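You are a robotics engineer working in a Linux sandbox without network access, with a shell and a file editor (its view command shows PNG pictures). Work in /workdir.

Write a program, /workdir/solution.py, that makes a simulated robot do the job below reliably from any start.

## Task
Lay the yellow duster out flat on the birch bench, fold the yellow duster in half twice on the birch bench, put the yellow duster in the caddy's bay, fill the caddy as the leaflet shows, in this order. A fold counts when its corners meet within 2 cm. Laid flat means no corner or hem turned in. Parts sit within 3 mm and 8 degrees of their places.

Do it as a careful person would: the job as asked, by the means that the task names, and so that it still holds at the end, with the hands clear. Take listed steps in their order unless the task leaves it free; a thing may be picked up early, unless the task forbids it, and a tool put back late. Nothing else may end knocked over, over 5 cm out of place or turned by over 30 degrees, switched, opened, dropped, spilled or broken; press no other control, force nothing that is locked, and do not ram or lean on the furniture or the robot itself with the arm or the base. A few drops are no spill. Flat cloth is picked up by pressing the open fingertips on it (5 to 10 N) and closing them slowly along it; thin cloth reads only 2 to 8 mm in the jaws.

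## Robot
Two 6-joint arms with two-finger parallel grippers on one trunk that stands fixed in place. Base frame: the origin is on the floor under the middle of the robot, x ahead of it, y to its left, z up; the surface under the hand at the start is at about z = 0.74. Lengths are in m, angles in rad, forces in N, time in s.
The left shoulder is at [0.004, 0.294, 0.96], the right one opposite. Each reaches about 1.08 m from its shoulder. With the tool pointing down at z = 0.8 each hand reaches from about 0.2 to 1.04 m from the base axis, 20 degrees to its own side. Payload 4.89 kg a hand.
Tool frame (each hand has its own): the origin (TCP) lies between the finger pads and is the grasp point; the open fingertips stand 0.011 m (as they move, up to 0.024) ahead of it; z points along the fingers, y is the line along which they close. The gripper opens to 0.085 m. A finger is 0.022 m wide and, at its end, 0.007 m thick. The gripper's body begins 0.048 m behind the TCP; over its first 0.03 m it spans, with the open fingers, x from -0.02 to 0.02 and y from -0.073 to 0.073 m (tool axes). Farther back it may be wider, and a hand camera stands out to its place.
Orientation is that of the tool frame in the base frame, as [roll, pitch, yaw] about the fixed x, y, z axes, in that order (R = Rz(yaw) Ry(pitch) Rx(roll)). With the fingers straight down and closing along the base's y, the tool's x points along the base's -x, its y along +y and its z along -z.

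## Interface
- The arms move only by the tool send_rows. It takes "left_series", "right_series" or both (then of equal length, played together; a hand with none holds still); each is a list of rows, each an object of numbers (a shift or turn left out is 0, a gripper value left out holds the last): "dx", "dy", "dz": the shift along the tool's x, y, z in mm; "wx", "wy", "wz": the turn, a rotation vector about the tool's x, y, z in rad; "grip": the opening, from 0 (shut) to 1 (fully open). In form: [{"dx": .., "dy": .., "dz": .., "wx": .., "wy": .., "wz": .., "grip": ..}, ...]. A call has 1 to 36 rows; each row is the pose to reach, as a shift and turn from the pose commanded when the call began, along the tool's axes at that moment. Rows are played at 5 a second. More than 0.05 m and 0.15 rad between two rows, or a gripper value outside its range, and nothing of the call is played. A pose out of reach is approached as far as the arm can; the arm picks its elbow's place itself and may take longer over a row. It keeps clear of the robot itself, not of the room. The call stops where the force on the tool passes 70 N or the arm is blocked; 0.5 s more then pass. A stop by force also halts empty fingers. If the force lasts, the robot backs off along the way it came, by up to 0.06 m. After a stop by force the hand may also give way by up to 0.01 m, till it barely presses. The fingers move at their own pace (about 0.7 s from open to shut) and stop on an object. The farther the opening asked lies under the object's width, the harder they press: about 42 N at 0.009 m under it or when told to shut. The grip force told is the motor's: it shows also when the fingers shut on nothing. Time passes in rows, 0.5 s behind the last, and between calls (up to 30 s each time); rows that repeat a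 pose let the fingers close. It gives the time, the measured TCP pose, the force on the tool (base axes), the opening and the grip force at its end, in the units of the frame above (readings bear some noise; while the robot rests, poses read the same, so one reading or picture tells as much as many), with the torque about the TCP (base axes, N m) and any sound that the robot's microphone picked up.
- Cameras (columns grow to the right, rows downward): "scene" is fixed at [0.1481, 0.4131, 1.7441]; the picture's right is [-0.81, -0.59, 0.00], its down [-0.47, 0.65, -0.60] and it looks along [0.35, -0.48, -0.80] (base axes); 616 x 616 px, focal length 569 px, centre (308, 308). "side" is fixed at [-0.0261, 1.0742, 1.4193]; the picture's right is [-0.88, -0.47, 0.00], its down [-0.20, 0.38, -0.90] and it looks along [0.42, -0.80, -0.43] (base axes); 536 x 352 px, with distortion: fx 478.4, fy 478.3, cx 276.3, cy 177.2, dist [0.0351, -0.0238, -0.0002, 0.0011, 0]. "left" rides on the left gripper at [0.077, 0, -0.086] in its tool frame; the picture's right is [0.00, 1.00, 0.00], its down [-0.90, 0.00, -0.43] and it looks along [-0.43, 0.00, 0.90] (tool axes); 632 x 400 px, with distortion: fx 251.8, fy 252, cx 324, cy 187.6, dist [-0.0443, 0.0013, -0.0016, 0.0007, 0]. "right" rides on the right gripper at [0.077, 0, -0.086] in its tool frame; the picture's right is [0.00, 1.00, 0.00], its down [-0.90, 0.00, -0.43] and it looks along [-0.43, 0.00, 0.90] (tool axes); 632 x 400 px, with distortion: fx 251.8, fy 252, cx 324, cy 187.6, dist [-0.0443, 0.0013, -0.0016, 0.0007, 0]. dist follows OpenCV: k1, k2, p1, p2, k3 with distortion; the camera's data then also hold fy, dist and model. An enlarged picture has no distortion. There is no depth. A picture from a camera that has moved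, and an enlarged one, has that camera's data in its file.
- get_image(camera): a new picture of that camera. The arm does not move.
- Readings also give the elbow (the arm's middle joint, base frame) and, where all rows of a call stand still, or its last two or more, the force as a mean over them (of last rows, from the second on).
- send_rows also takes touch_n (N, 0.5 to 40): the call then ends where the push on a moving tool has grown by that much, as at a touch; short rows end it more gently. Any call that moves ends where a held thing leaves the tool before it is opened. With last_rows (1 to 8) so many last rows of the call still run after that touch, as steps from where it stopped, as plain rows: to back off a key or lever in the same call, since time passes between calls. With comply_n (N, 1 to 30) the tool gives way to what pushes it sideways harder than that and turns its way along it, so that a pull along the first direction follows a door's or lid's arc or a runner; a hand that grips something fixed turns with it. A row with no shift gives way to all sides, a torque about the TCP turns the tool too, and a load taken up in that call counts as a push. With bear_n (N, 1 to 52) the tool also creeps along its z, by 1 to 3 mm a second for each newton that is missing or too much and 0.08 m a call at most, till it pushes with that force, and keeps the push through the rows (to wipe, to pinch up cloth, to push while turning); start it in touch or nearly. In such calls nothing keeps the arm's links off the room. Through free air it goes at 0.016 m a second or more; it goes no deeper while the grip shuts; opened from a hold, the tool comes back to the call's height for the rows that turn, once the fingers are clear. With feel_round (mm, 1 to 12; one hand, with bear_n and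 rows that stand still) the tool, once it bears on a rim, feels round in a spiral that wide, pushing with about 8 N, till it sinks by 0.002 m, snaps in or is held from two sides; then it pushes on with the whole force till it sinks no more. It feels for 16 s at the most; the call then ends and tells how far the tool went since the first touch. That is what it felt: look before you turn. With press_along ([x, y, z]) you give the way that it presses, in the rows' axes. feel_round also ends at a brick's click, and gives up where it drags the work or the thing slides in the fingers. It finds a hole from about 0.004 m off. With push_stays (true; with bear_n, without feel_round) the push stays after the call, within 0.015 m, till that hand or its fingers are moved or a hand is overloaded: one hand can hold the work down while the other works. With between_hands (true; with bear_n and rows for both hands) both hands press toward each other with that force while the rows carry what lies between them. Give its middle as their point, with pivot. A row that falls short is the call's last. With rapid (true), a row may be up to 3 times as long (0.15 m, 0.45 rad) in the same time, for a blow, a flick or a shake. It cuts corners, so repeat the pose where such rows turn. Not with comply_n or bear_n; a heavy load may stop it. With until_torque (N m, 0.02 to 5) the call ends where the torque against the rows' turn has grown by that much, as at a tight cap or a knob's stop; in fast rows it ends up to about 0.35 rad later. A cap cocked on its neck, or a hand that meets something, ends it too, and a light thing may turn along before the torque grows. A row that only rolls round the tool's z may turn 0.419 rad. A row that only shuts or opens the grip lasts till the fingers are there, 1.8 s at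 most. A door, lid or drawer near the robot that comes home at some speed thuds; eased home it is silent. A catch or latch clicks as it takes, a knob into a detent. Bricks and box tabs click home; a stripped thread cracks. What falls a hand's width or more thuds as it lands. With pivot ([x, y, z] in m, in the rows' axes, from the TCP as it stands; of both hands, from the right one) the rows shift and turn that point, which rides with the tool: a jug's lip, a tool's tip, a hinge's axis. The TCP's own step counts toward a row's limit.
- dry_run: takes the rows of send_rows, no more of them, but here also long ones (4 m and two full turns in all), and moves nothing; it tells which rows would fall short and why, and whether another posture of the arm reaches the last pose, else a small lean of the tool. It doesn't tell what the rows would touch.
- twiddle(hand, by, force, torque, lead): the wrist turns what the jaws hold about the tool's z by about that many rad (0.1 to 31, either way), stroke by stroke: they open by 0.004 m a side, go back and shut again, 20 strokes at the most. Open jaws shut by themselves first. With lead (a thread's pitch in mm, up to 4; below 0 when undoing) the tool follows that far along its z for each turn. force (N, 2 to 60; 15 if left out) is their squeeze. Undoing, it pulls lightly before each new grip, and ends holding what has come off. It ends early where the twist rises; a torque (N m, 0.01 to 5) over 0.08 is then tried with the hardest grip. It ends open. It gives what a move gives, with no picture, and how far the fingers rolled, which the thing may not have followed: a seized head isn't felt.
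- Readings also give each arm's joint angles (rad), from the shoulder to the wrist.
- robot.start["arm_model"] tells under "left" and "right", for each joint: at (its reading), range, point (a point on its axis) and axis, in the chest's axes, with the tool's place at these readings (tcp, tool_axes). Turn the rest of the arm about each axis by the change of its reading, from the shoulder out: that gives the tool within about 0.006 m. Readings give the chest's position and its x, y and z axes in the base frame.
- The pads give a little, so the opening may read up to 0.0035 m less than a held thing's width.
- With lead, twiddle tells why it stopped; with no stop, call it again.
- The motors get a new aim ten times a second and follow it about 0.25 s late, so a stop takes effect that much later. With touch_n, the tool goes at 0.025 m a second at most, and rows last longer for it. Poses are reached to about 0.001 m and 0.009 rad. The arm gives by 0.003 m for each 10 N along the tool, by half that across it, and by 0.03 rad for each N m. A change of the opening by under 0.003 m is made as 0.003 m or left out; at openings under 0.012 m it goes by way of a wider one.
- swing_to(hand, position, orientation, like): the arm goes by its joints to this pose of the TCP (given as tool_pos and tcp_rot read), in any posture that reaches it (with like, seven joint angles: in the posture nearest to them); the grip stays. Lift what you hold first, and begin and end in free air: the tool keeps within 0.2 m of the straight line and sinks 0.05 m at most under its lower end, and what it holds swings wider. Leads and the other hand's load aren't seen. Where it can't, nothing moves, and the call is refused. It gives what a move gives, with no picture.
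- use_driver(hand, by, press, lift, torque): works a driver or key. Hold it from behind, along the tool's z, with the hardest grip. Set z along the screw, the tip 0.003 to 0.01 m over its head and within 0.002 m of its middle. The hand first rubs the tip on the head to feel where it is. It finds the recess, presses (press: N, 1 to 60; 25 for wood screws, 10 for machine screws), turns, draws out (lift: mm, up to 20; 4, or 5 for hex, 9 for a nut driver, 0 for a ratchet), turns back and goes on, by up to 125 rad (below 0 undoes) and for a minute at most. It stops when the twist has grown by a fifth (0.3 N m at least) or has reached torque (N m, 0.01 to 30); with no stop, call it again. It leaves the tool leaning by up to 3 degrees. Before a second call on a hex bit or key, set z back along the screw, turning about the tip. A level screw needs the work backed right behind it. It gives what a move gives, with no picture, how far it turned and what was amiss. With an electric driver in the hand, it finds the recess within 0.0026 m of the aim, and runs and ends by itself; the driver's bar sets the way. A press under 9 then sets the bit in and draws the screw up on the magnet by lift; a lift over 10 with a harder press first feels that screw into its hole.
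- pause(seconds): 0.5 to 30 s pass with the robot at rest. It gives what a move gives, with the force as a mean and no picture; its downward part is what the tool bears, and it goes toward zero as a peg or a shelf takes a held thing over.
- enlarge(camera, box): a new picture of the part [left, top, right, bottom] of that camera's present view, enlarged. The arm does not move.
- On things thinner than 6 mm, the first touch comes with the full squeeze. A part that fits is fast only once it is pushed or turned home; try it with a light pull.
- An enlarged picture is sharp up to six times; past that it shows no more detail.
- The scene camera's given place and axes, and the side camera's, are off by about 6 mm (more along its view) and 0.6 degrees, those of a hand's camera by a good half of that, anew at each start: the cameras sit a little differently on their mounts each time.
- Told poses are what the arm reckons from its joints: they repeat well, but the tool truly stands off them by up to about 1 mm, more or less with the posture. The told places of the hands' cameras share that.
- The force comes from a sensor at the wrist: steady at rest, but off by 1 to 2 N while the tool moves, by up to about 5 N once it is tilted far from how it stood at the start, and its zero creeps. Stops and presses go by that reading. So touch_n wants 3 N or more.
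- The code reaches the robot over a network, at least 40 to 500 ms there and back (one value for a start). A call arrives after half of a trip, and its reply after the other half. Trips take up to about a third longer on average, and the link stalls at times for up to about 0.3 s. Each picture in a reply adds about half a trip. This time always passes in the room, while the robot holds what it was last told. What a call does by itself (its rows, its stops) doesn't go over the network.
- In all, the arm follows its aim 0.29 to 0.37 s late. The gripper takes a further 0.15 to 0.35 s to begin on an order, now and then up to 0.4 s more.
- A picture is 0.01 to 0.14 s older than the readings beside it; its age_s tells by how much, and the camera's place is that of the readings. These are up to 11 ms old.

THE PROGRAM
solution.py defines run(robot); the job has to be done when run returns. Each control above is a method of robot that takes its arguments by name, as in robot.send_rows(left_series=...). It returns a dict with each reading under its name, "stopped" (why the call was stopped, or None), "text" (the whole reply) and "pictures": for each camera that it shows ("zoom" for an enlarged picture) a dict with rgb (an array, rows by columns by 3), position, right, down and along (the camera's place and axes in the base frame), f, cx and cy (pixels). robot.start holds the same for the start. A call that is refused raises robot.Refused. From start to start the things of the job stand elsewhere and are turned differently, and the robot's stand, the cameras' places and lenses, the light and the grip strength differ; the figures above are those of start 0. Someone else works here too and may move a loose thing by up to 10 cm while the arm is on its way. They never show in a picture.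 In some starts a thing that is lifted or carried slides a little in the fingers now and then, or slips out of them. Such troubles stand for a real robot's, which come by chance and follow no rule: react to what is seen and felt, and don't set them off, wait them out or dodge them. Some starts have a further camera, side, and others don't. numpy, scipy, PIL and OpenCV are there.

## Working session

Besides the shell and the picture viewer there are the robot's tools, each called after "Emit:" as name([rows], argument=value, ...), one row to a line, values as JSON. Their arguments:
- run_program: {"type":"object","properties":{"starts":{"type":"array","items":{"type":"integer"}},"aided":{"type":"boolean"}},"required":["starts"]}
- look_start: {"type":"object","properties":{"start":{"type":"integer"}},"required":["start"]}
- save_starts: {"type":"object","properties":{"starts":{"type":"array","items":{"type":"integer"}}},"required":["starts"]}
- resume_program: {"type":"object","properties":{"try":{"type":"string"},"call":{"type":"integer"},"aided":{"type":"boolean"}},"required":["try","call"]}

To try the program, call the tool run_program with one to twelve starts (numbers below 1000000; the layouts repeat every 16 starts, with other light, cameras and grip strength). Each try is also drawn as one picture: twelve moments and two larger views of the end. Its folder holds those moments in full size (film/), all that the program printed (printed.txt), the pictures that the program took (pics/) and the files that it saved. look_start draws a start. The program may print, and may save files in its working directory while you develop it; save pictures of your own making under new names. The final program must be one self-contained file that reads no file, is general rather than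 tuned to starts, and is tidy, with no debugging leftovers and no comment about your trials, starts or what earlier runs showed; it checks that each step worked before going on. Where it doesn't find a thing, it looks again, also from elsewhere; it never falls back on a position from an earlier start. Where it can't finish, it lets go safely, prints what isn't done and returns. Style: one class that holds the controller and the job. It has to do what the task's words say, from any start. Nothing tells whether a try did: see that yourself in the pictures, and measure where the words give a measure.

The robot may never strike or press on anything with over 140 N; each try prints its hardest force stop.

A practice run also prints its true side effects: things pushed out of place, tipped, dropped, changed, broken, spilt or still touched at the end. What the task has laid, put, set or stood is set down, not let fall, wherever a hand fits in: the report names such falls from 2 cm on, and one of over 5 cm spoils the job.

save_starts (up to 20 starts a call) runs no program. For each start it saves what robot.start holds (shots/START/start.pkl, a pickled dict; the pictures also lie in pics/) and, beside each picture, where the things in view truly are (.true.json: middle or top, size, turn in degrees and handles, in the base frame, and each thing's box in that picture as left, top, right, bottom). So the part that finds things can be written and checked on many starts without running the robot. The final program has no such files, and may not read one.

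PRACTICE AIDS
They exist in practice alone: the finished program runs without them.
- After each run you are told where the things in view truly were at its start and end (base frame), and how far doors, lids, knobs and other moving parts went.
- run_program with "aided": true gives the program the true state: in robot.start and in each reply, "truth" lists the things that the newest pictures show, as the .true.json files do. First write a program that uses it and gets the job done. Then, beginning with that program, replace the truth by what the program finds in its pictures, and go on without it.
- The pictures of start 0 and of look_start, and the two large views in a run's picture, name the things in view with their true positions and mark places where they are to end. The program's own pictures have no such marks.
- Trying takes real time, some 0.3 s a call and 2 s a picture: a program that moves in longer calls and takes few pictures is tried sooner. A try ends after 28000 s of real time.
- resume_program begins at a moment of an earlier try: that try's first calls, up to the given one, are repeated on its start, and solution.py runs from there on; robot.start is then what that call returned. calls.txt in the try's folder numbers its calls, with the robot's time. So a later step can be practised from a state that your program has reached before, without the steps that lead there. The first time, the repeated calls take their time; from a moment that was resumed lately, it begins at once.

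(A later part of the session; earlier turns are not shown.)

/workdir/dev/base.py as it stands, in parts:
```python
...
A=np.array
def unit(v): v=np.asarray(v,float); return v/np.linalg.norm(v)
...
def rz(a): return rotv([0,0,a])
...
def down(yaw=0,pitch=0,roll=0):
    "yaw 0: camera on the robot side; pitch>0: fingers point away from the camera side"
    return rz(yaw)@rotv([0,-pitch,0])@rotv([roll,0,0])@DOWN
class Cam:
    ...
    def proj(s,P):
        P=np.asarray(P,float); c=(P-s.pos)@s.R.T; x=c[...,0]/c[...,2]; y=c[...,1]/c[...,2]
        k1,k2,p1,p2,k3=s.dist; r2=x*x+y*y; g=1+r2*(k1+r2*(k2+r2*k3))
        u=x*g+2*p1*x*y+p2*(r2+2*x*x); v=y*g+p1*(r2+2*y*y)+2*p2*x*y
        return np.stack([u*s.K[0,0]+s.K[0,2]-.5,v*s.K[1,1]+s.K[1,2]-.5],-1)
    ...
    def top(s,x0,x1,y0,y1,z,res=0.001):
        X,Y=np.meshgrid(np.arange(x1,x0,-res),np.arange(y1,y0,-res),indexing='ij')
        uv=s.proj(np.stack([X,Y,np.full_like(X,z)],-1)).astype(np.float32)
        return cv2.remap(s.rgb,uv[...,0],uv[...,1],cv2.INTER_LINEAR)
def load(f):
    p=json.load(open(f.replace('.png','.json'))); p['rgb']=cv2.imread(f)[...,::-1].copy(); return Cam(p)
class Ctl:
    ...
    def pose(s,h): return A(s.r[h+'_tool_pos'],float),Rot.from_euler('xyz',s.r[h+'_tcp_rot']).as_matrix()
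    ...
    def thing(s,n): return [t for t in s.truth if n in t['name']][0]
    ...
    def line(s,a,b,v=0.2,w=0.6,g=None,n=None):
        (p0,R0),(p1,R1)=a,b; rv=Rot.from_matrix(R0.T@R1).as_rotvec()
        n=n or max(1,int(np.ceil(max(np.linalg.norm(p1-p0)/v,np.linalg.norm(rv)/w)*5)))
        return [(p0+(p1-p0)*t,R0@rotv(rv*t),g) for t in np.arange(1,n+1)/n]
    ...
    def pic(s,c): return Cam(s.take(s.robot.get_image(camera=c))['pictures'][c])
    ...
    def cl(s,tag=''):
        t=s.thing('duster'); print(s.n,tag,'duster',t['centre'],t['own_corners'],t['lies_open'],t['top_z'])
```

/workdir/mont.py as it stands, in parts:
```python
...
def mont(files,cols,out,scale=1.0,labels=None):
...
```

View /workdir/v/a.png

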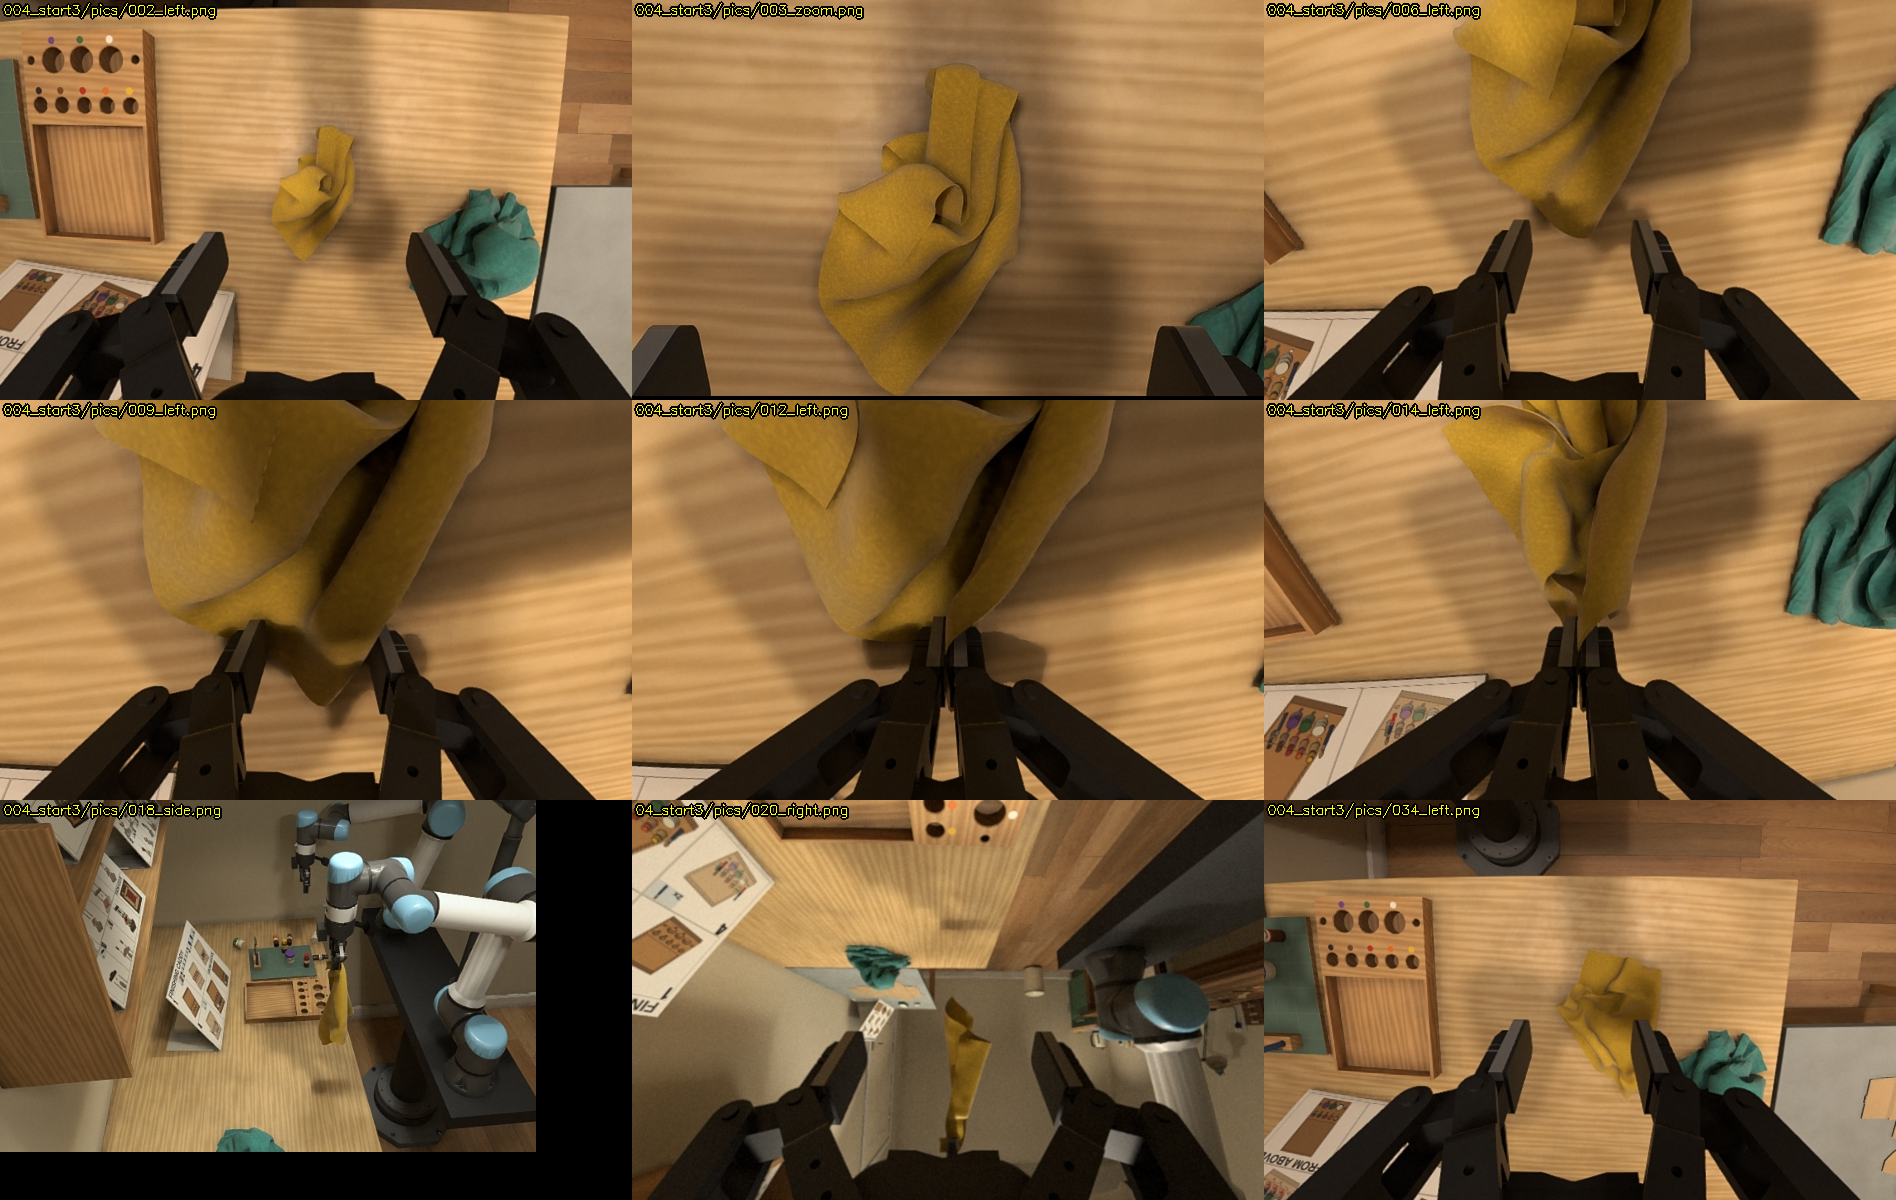

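```bash
cd /workdir/dev; pip list 2>/dev/null | head -30; which gcc g++ cc; cat > room.py <<'E'
from base import *
import glob
def truth(s):
    T={}
    for f in glob.glob(f'../shots/{s}/pics/*.true.json'):
        for t in json.load(open(f))['things']: T[(t['name'],tuple(t.get('centre',t.get('top'))))]=t
    return list(T.values())
if __name__=='__main__':
  import sys; sys.path.append('..'); from mont import mont
  ims=[]
  for s,cn in [(15,'side'),(3,'side'),(13,'scene'),(6,'scene'),(14,'side'),(12,'side')]:
    c=load(f'../shots/{s}/pics/000_{cn}.png'); b=[t for t in truth(s) if 'bench' in t['name']][0]['top']
    im=cv2.resize(c.rgb[...,::-1],None,fx=2,fy=2,interpolation=cv2.INTER_CUBIC) if cn=='side' else c.rgb[...,::-1].copy(); k=2 if cn=='side' else 1
    def L(a,e,col):
        P=A(a)+np.linspace(0,1,30)[:,None]*(A(e)-A(a))+A([b[0],b[1],0]); P=P[(P-c.pos)@c.R[2]>0.2]
        uv=(c.proj(P)+.5)*k
        for u in uv: cv2.circle(im,tuple(np.clip(u,-1e4,1e4).astype(int)),1,col,-1)
    for a,e in [((-.405,-.655,.74),(.405,-.655,.74)),((.405,-.655,.74),(.405,.655,.74)),((-.405,-.655,.74),(-.405,.655,.74))]: L(a,e,(0,0,255))
    L((.415,-.665,.74),(.415,-.665,1.6),(0,255,0))
    L((.415,-.665,0),(-1,-.665,0),(0,255,0))
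    L((.2,-.665,1.35),(.2,.655,1.35),(255,0,0))
    ims.append(im)
  mont(ims,2,'../v/a.png',0.9)
E
python3 room.py
```

```text
which: no gcc in (/usr/local/sbin:/usr/local/bin:/usr/sbin:/usr/bin:/sbin:/bin)
which: no g++ in (/usr/local/sbin:/usr/local/bin:/usr/sbin:/usr/bin:/sbin:/bin)
which: no cc in (/usr/local/sbin:/usr/local/bin:/usr/sbin:/usr/bin:/sbin:/bin)
```

View /workdir/v/a.png

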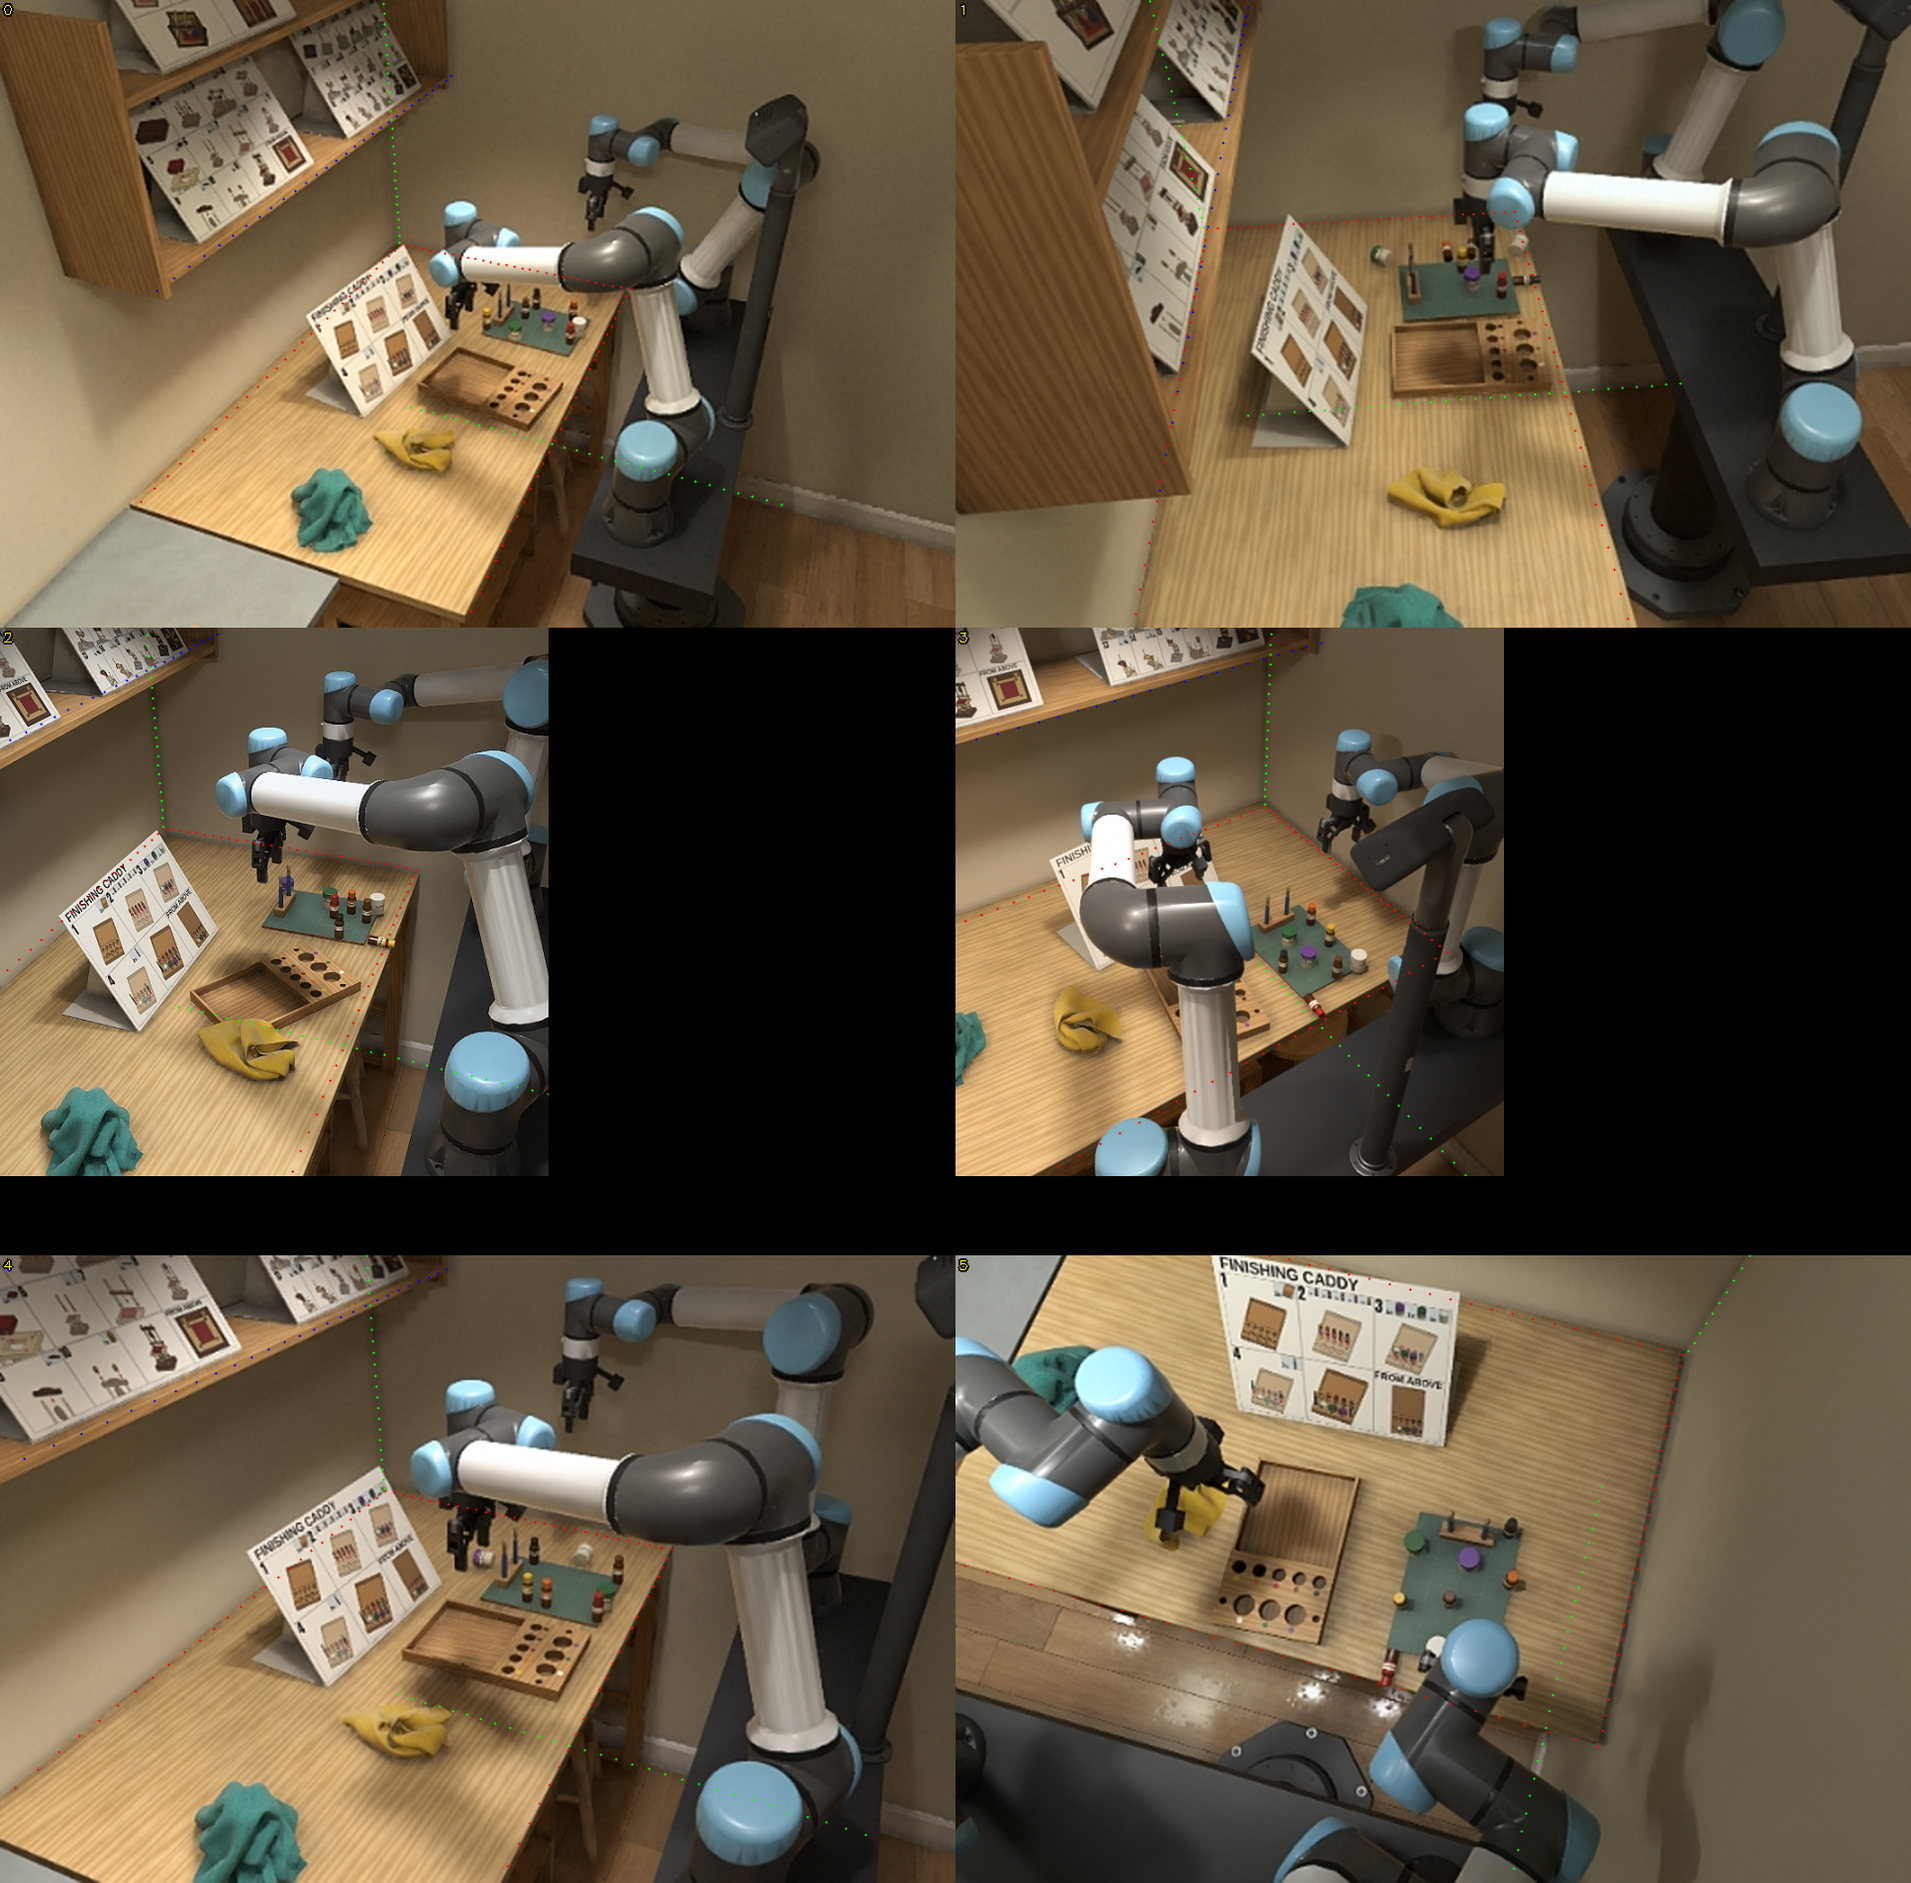

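```bash
cd /workdir/dev; cat > col.py <<'E'
from base import *
import sys; sys.path.append('..'); from mont import mont
ims=[]
for s in [0,3,5,7,9,13,14,11]:
    c=load(f'../shots/{s}/pics/000_left.png'); f=cv2.GaussianBlur(c.rgb.astype(np.float32),(0,0),0.7)+4
    L=np.log(f); u=L[...,1]-L[...,2]; v=L[...,0]-L[...,1]
    print(s,np.median(u[:200]),np.median(v[:200]))
    ims.append(cv2.applyColorMap(np.clip(u/2*255,0,255).astype(np.uint8),cv2.COLORMAP_JET)[:260])
    ims.append(cv2.applyColorMap(np.clip((u-v)/2*255,0,255).astype(np.uint8),cv2.COLORMAP_JET)[:260])
mont(ims,4,'../v/a.png',0.76)
E
python3 col.py
```

```text
0 0.41184664 0.2188034
3 0.44037294 0.27633524
5 0.37080765 0.13582897
7 0.40046334 0.21812463
9 0.41920424 0.22105622
13 0.35775828 0.18159056
14 0.35823798 0.19031024
11 0.42249775 0.24210668
```

View /workdir/v/a.png

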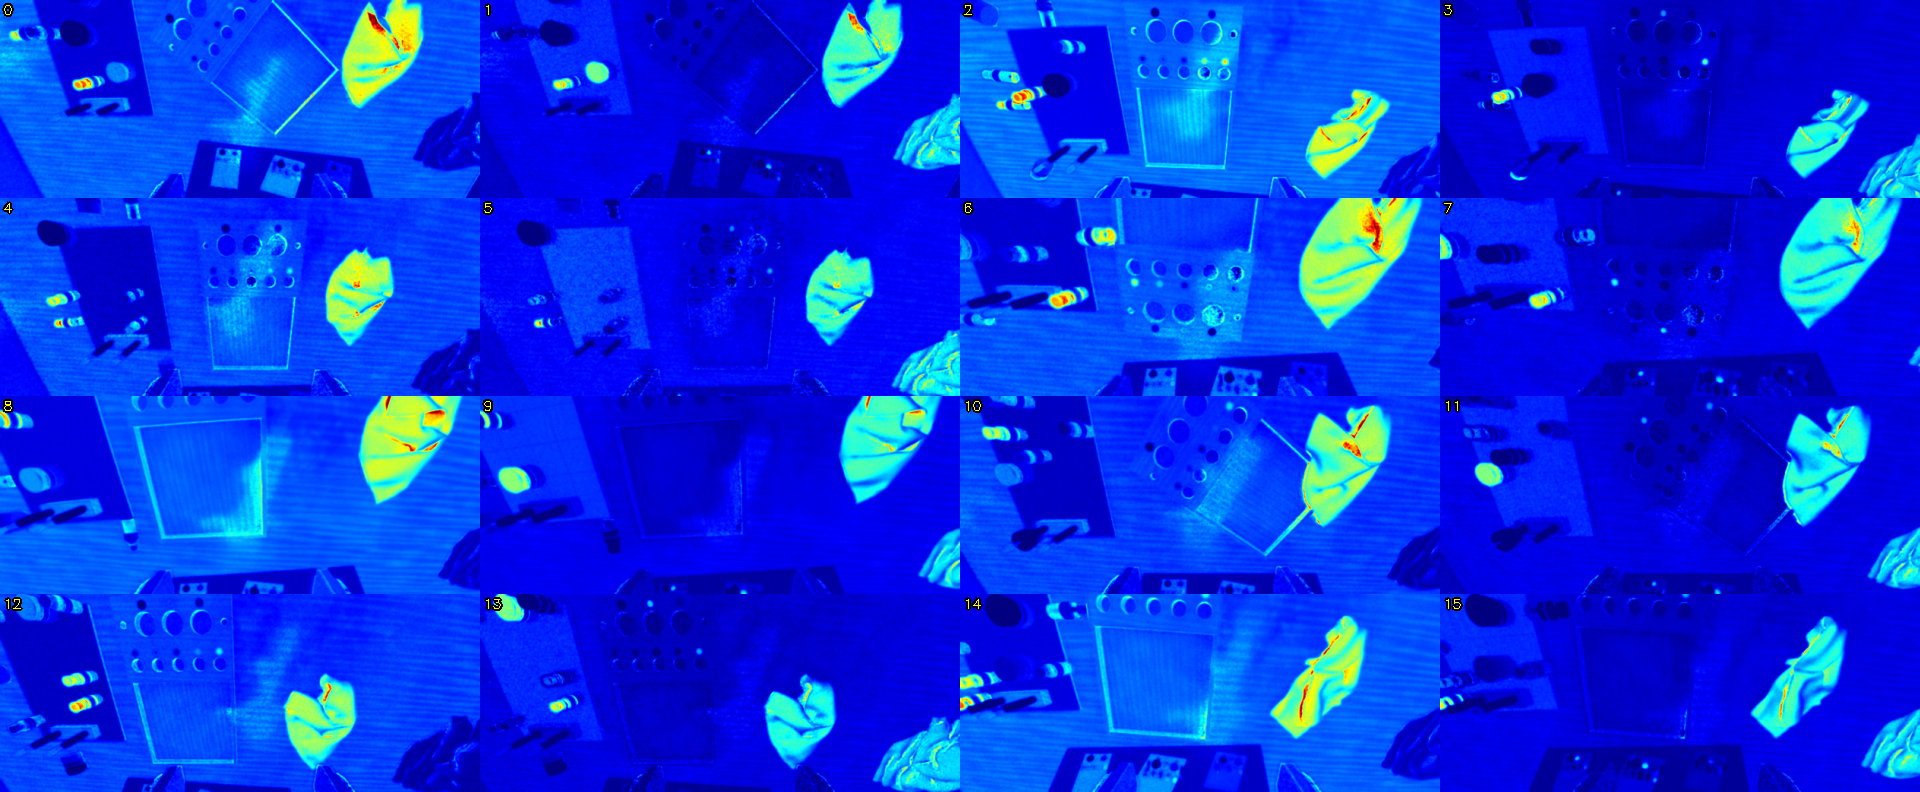

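```bash
cd /workdir/dev; cat > cl0.py <<'E'
from scipy import ndimage as ndi
TZ=0.74
def tip(w): return 0.011+np.sqrt(0.0575**2-(w/2-0.0055)**2)-0.044
def wrap(a): return (a+np.pi)%(2*np.pi)-np.pi
BOX=(0.22,0.95,-0.05,0.75)
def px(P): P=np.asarray(P); return np.stack([(BOX[3]-P[...,1])*1000,(BOX[1]-P[...,0])*1000],-1)
def xy(u): u=np.asarray(u); return np.stack([BOX[1]-u[...,1]/1000,BOX[3]-u[...,0]/1000],-1)
def cloth_mask(cam):
    T=cam.top(*BOX,0.743); L=np.log(cv2.GaussianBlur(T.astype(np.float32),(0,0),0.8)+4)
    v=L[...,0]-L[...,1]; w=L[...,1]-L[...,2]-v
    m=((w>np.median(w[T.max(2)>60])+0.28)&(v>0)&(T.max(2)>12)).astype(np.uint8)
    m=cv2.morphologyEx(m,cv2.MORPH_CLOSE,np.ones((3,3)))
    n,lab,st,_=cv2.connectedComponentsWithStats(m); k=1+np.argmax(st[1:,4])
    return ndi.binary_fill_holes(lab==k),T
def inward(m,P,r=0.04):
    Q=xy(np.argwhere(m)[:,::-1]); Q=Q[np.linalg.norm(Q-P[:2],axis=1)<r]
    return unit(Q.mean(0)-P[:2]), len(Q)/(np.pi*(r*1000)**2)*360
SH={'left':A([0.06,0.42]),'right':A([0.06,-0.42])}
class Cl(Ctl):
    def play(s,paths,**kw):
        r=super().play(paths,**kw)
        return r
    def sync(s,*hs):
        for h in hs: s.cmd[h]=s.pose(h)
    def yaw(s,h):
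        R=s.cmd[h][1]; return np.arctan2(-R[0,1],R[1,1])
    def turn(s,T,v=0.22,g=None,**kw):
        "T: hand -> (p,yaw,pitch)"
        S={}
        for h in T:
            p,R=s.cmd[h]; y=s.yaw(h); z=rz(-y)@R[:,2]; S[h]=(p,y,np.arctan2(z[0],-z[2]))
            ps=np.arctan2(*(p[:2]-SH[h])[::-1])+(0.25 if h=='left' else -0.25); S[h]=(p,ps+wrap(y-ps),S[h][2])
        n=max(int(np.ceil(5*max(np.linalg.norm(A(T[h][0])-S[h][0])/v,(abs(T[h][1]-S[h][1])+abs(T[h][2]-S[h][2]))/0.7,0.1))) for h in T)
        return s.play({h:[(S[h][0]+(A(T[h][0])-S[h][0])*t,down(S[h][1]+(T[h][1]-S[h][1])*t,S[h][2]+(T[h][2]-S[h][2])*t),g) for t in np.arange(1,n+1)/n] for h in T},**kw)
    def look(s,x=0.53,y=0.34,tag=''):
        s.turn({'left':([x+0.03,y,1.08],0,-0.3)},g=0.085); s.sync('left')
        cam=s.pic('left'); m,T=cloth_mask(cam); s.cl(tag)
        t=s.thing('duster'); s.k=getattr(s,'k',0)+1
        pickle.dump((m,T,t,cam.__dict__),open(f'look{s.k}.pkl','wb'))
        return m,A(t['own_corners'])
    def pinch(s,G,w0=0.045,F=7):
        "G: hand -> (xy,yaw,pitch)"
        s.turn({h:([*g[0],0.83],g[1],g[2]) for h,g in G.items()},g=w0)
        s.turn({h:(A([*g[0],TZ+0.004+0.011*abs(np.sin(g[2]))])-tip(w0)*down(g[1],g[2])[:,2],g[1],g[2]) for h,g in G.items()},v=0.1)
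        s.play({h:[(*s.cmd[h],g) for g in [w0]*3+list(np.linspace(w0,0,9))+[0,0]] for h in G},bear_n=F)
        for h in G: s.st(h,'pinched')
        s.turn({h:(s.cmd[h][0]+[0,0,0.03],g[1],g[2]) for h,g in G.items()},v=0.1); s.sync(*G)
    def release(s,hs,w=0.03):
        s.play({h:[(*s.cmd[h],w)]*3 for h in hs})
        s.play({h:s.line(s.cmd[h],(s.cmd[h][0]+[0,0,0.07],s.cmd[h][1]),v=0.12) for h in hs})
E
cat > e2.py <<'E'
def run(robot):
    c=Cl(robot); h='left'
    b=c.thing('bench')['top']; fx=b[0]-0.405; yc=0.33+(b[1]-0.07)*0.7
    c.turn({'right':([fx+0.25,b[1]-0.34,1.05],0,-0.25)}); c.pic('right')
    for it in range(2):
        m,oc=c.look(fx+0.2,yc,'look')
        C=xy(np.argwhere(m)[:,::-1]).mean(0)
        if it==0: k=np.argmax(np.linalg.norm(oc[:,:2]-C,axis=1)-2*(oc[:,2]-TZ))
        else: k=(k+2)%4
        u,ang=inward(m,oc[k]); G=oc[k,:2]+u*0.022
        yaw=np.arctan2(-u[1],-u[0])
        flip=abs(yaw)>1.7
        c.pinch({h:(G,wrap(yaw+np.pi) if flip else yaw,0)})
        y0=c.yaw(h)
        c.turn({h:([*G,0.92],y0,0)})
        c.turn({h:([fx+0.36,yc,1.11],0,0)})
        c.turn({h:([fx+0.40,yc,1.05],0,0)})
        c.turn({h:([fx+0.10,yc,0.79],0,0)},v=0.15)
        c.turn({h:([fx+0.05,yc,0.772],0,0)},v=0.1)
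        c.release([h])
    m,oc=c.look(fx+0.2,yc,'look')
    ang=[inward(m,p,0.025)[1] for p in oc]; print('angles',ang)
    i=int(np.argmin([max(ang[i],ang[(i+1)%4])+(0 if min(np.linalg.norm(oc[j,:2]-SH['right']) for j in(i,(i+1)%4))<0.9 else 200) for i in range(4)])); P=[oc[i],oc[(i+1)%4]]
    P.sort(key=lambda p:np.linalg.norm(p[:2]-SH['right'])-np.linalg.norm(p[:2]-SH['left']))
    G={}
    for hh,p in zip(('right','left'),P):
        u,_=inward(m,p); yaw=np.arctan2(u[1],u[0])
        G[hh]=(p[:2]+u*0.02,yaw,0)
    print(G)
    e=G['left'][0]-G['right'][0]; ea=np.arctan2(e[1],e[0])-np.pi/2; side=np.sign((C-G['left'][0])@A([np.cos(ea),np.sin(ea)]))
    print('edge',np.linalg.norm(e),ea,side)
    G={hh:(g[0],g[1] if hh=='left' and abs(g[1])<2.6 or hh=='right' and abs(wrap(g[1]-0.9))<2.6 else wrap(g[1]+np.pi),0) for hh,g in G.items()}
    c.turn({'right':([0.45,0.0,0.98],0.5,0)})
    c.pinch(G); c.pic('left'); c.pic('right')
    c.turn({hh:([*G[hh][0],1.05],G[hh][1],0) for hh in G})
    Y={'left':-np.pi/4,'right':np.pi/4} if side>0 else {'left':np.pi/4,'right':-np.pi/4}
    for hh in Y: Y[hh]=Y[hh]+np.pi*np.round((G[hh][1]-Y[hh])/np.pi)
    if Y['left']>2.5 or Y['left']<-2.5: print('Y',Y)
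    x0,x1=(fx+0.36,fx+0.05) if side>0 else (fx+0.04,fx+0.33)
    d=0.095; yc-=0.02
    def both(x,z,d,**kw): return c.turn({'left':([x,yc+d,z],Y['left'],0),'right':([x,yc-d,z],Y['right'],0)},**kw)
    both(fx+0.2,1.05,0.085)
    for d in (0.09,0.095,0.1,0.105,0.11):
        both(fx+0.2,1.05,d); c.cl('d %.3f'%d); print(c.r['left_contact_force'],c.r['right_contact_force'])
        if c.r['right_contact_force'][1]-c.r['left_contact_force'][1]>4: break
    d-=0.008
    c.pic('scene')
    both(x0,1.0,d); both(x0+(x1-x0)*0.75,0.80,d,v=0.15); both(x1,0.772,d,v=0.1)
    c.release(['left','right']); c.turn({'right':([0.42,-0.05,0.95],0.5,0)})
    m,oc=c.look(fx+0.2,yc,'look')
E
cat base.py cl0.py e2.py > ../solution.py; sed -i "s/print('  note',s.n,r\['stopped'\],.*/print('  note',s.n,r['stopped'],[l[:150] for l in r['text'].split('\\\\n') if not l.startswith(('left_','right_','chest','time_s','left joints','right joints','stopped'))])/" base.py; grep -n note base.py; cat base.py cl0.py e2.py > ../solution.py
```

```text
59:                print('  note',s.n,r['stopped'],[l[:150] for l in r['text'].split('\n') if not l.startswith(('left_','right_','chest','time_s','left joints','right joints','stopped'))])
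```

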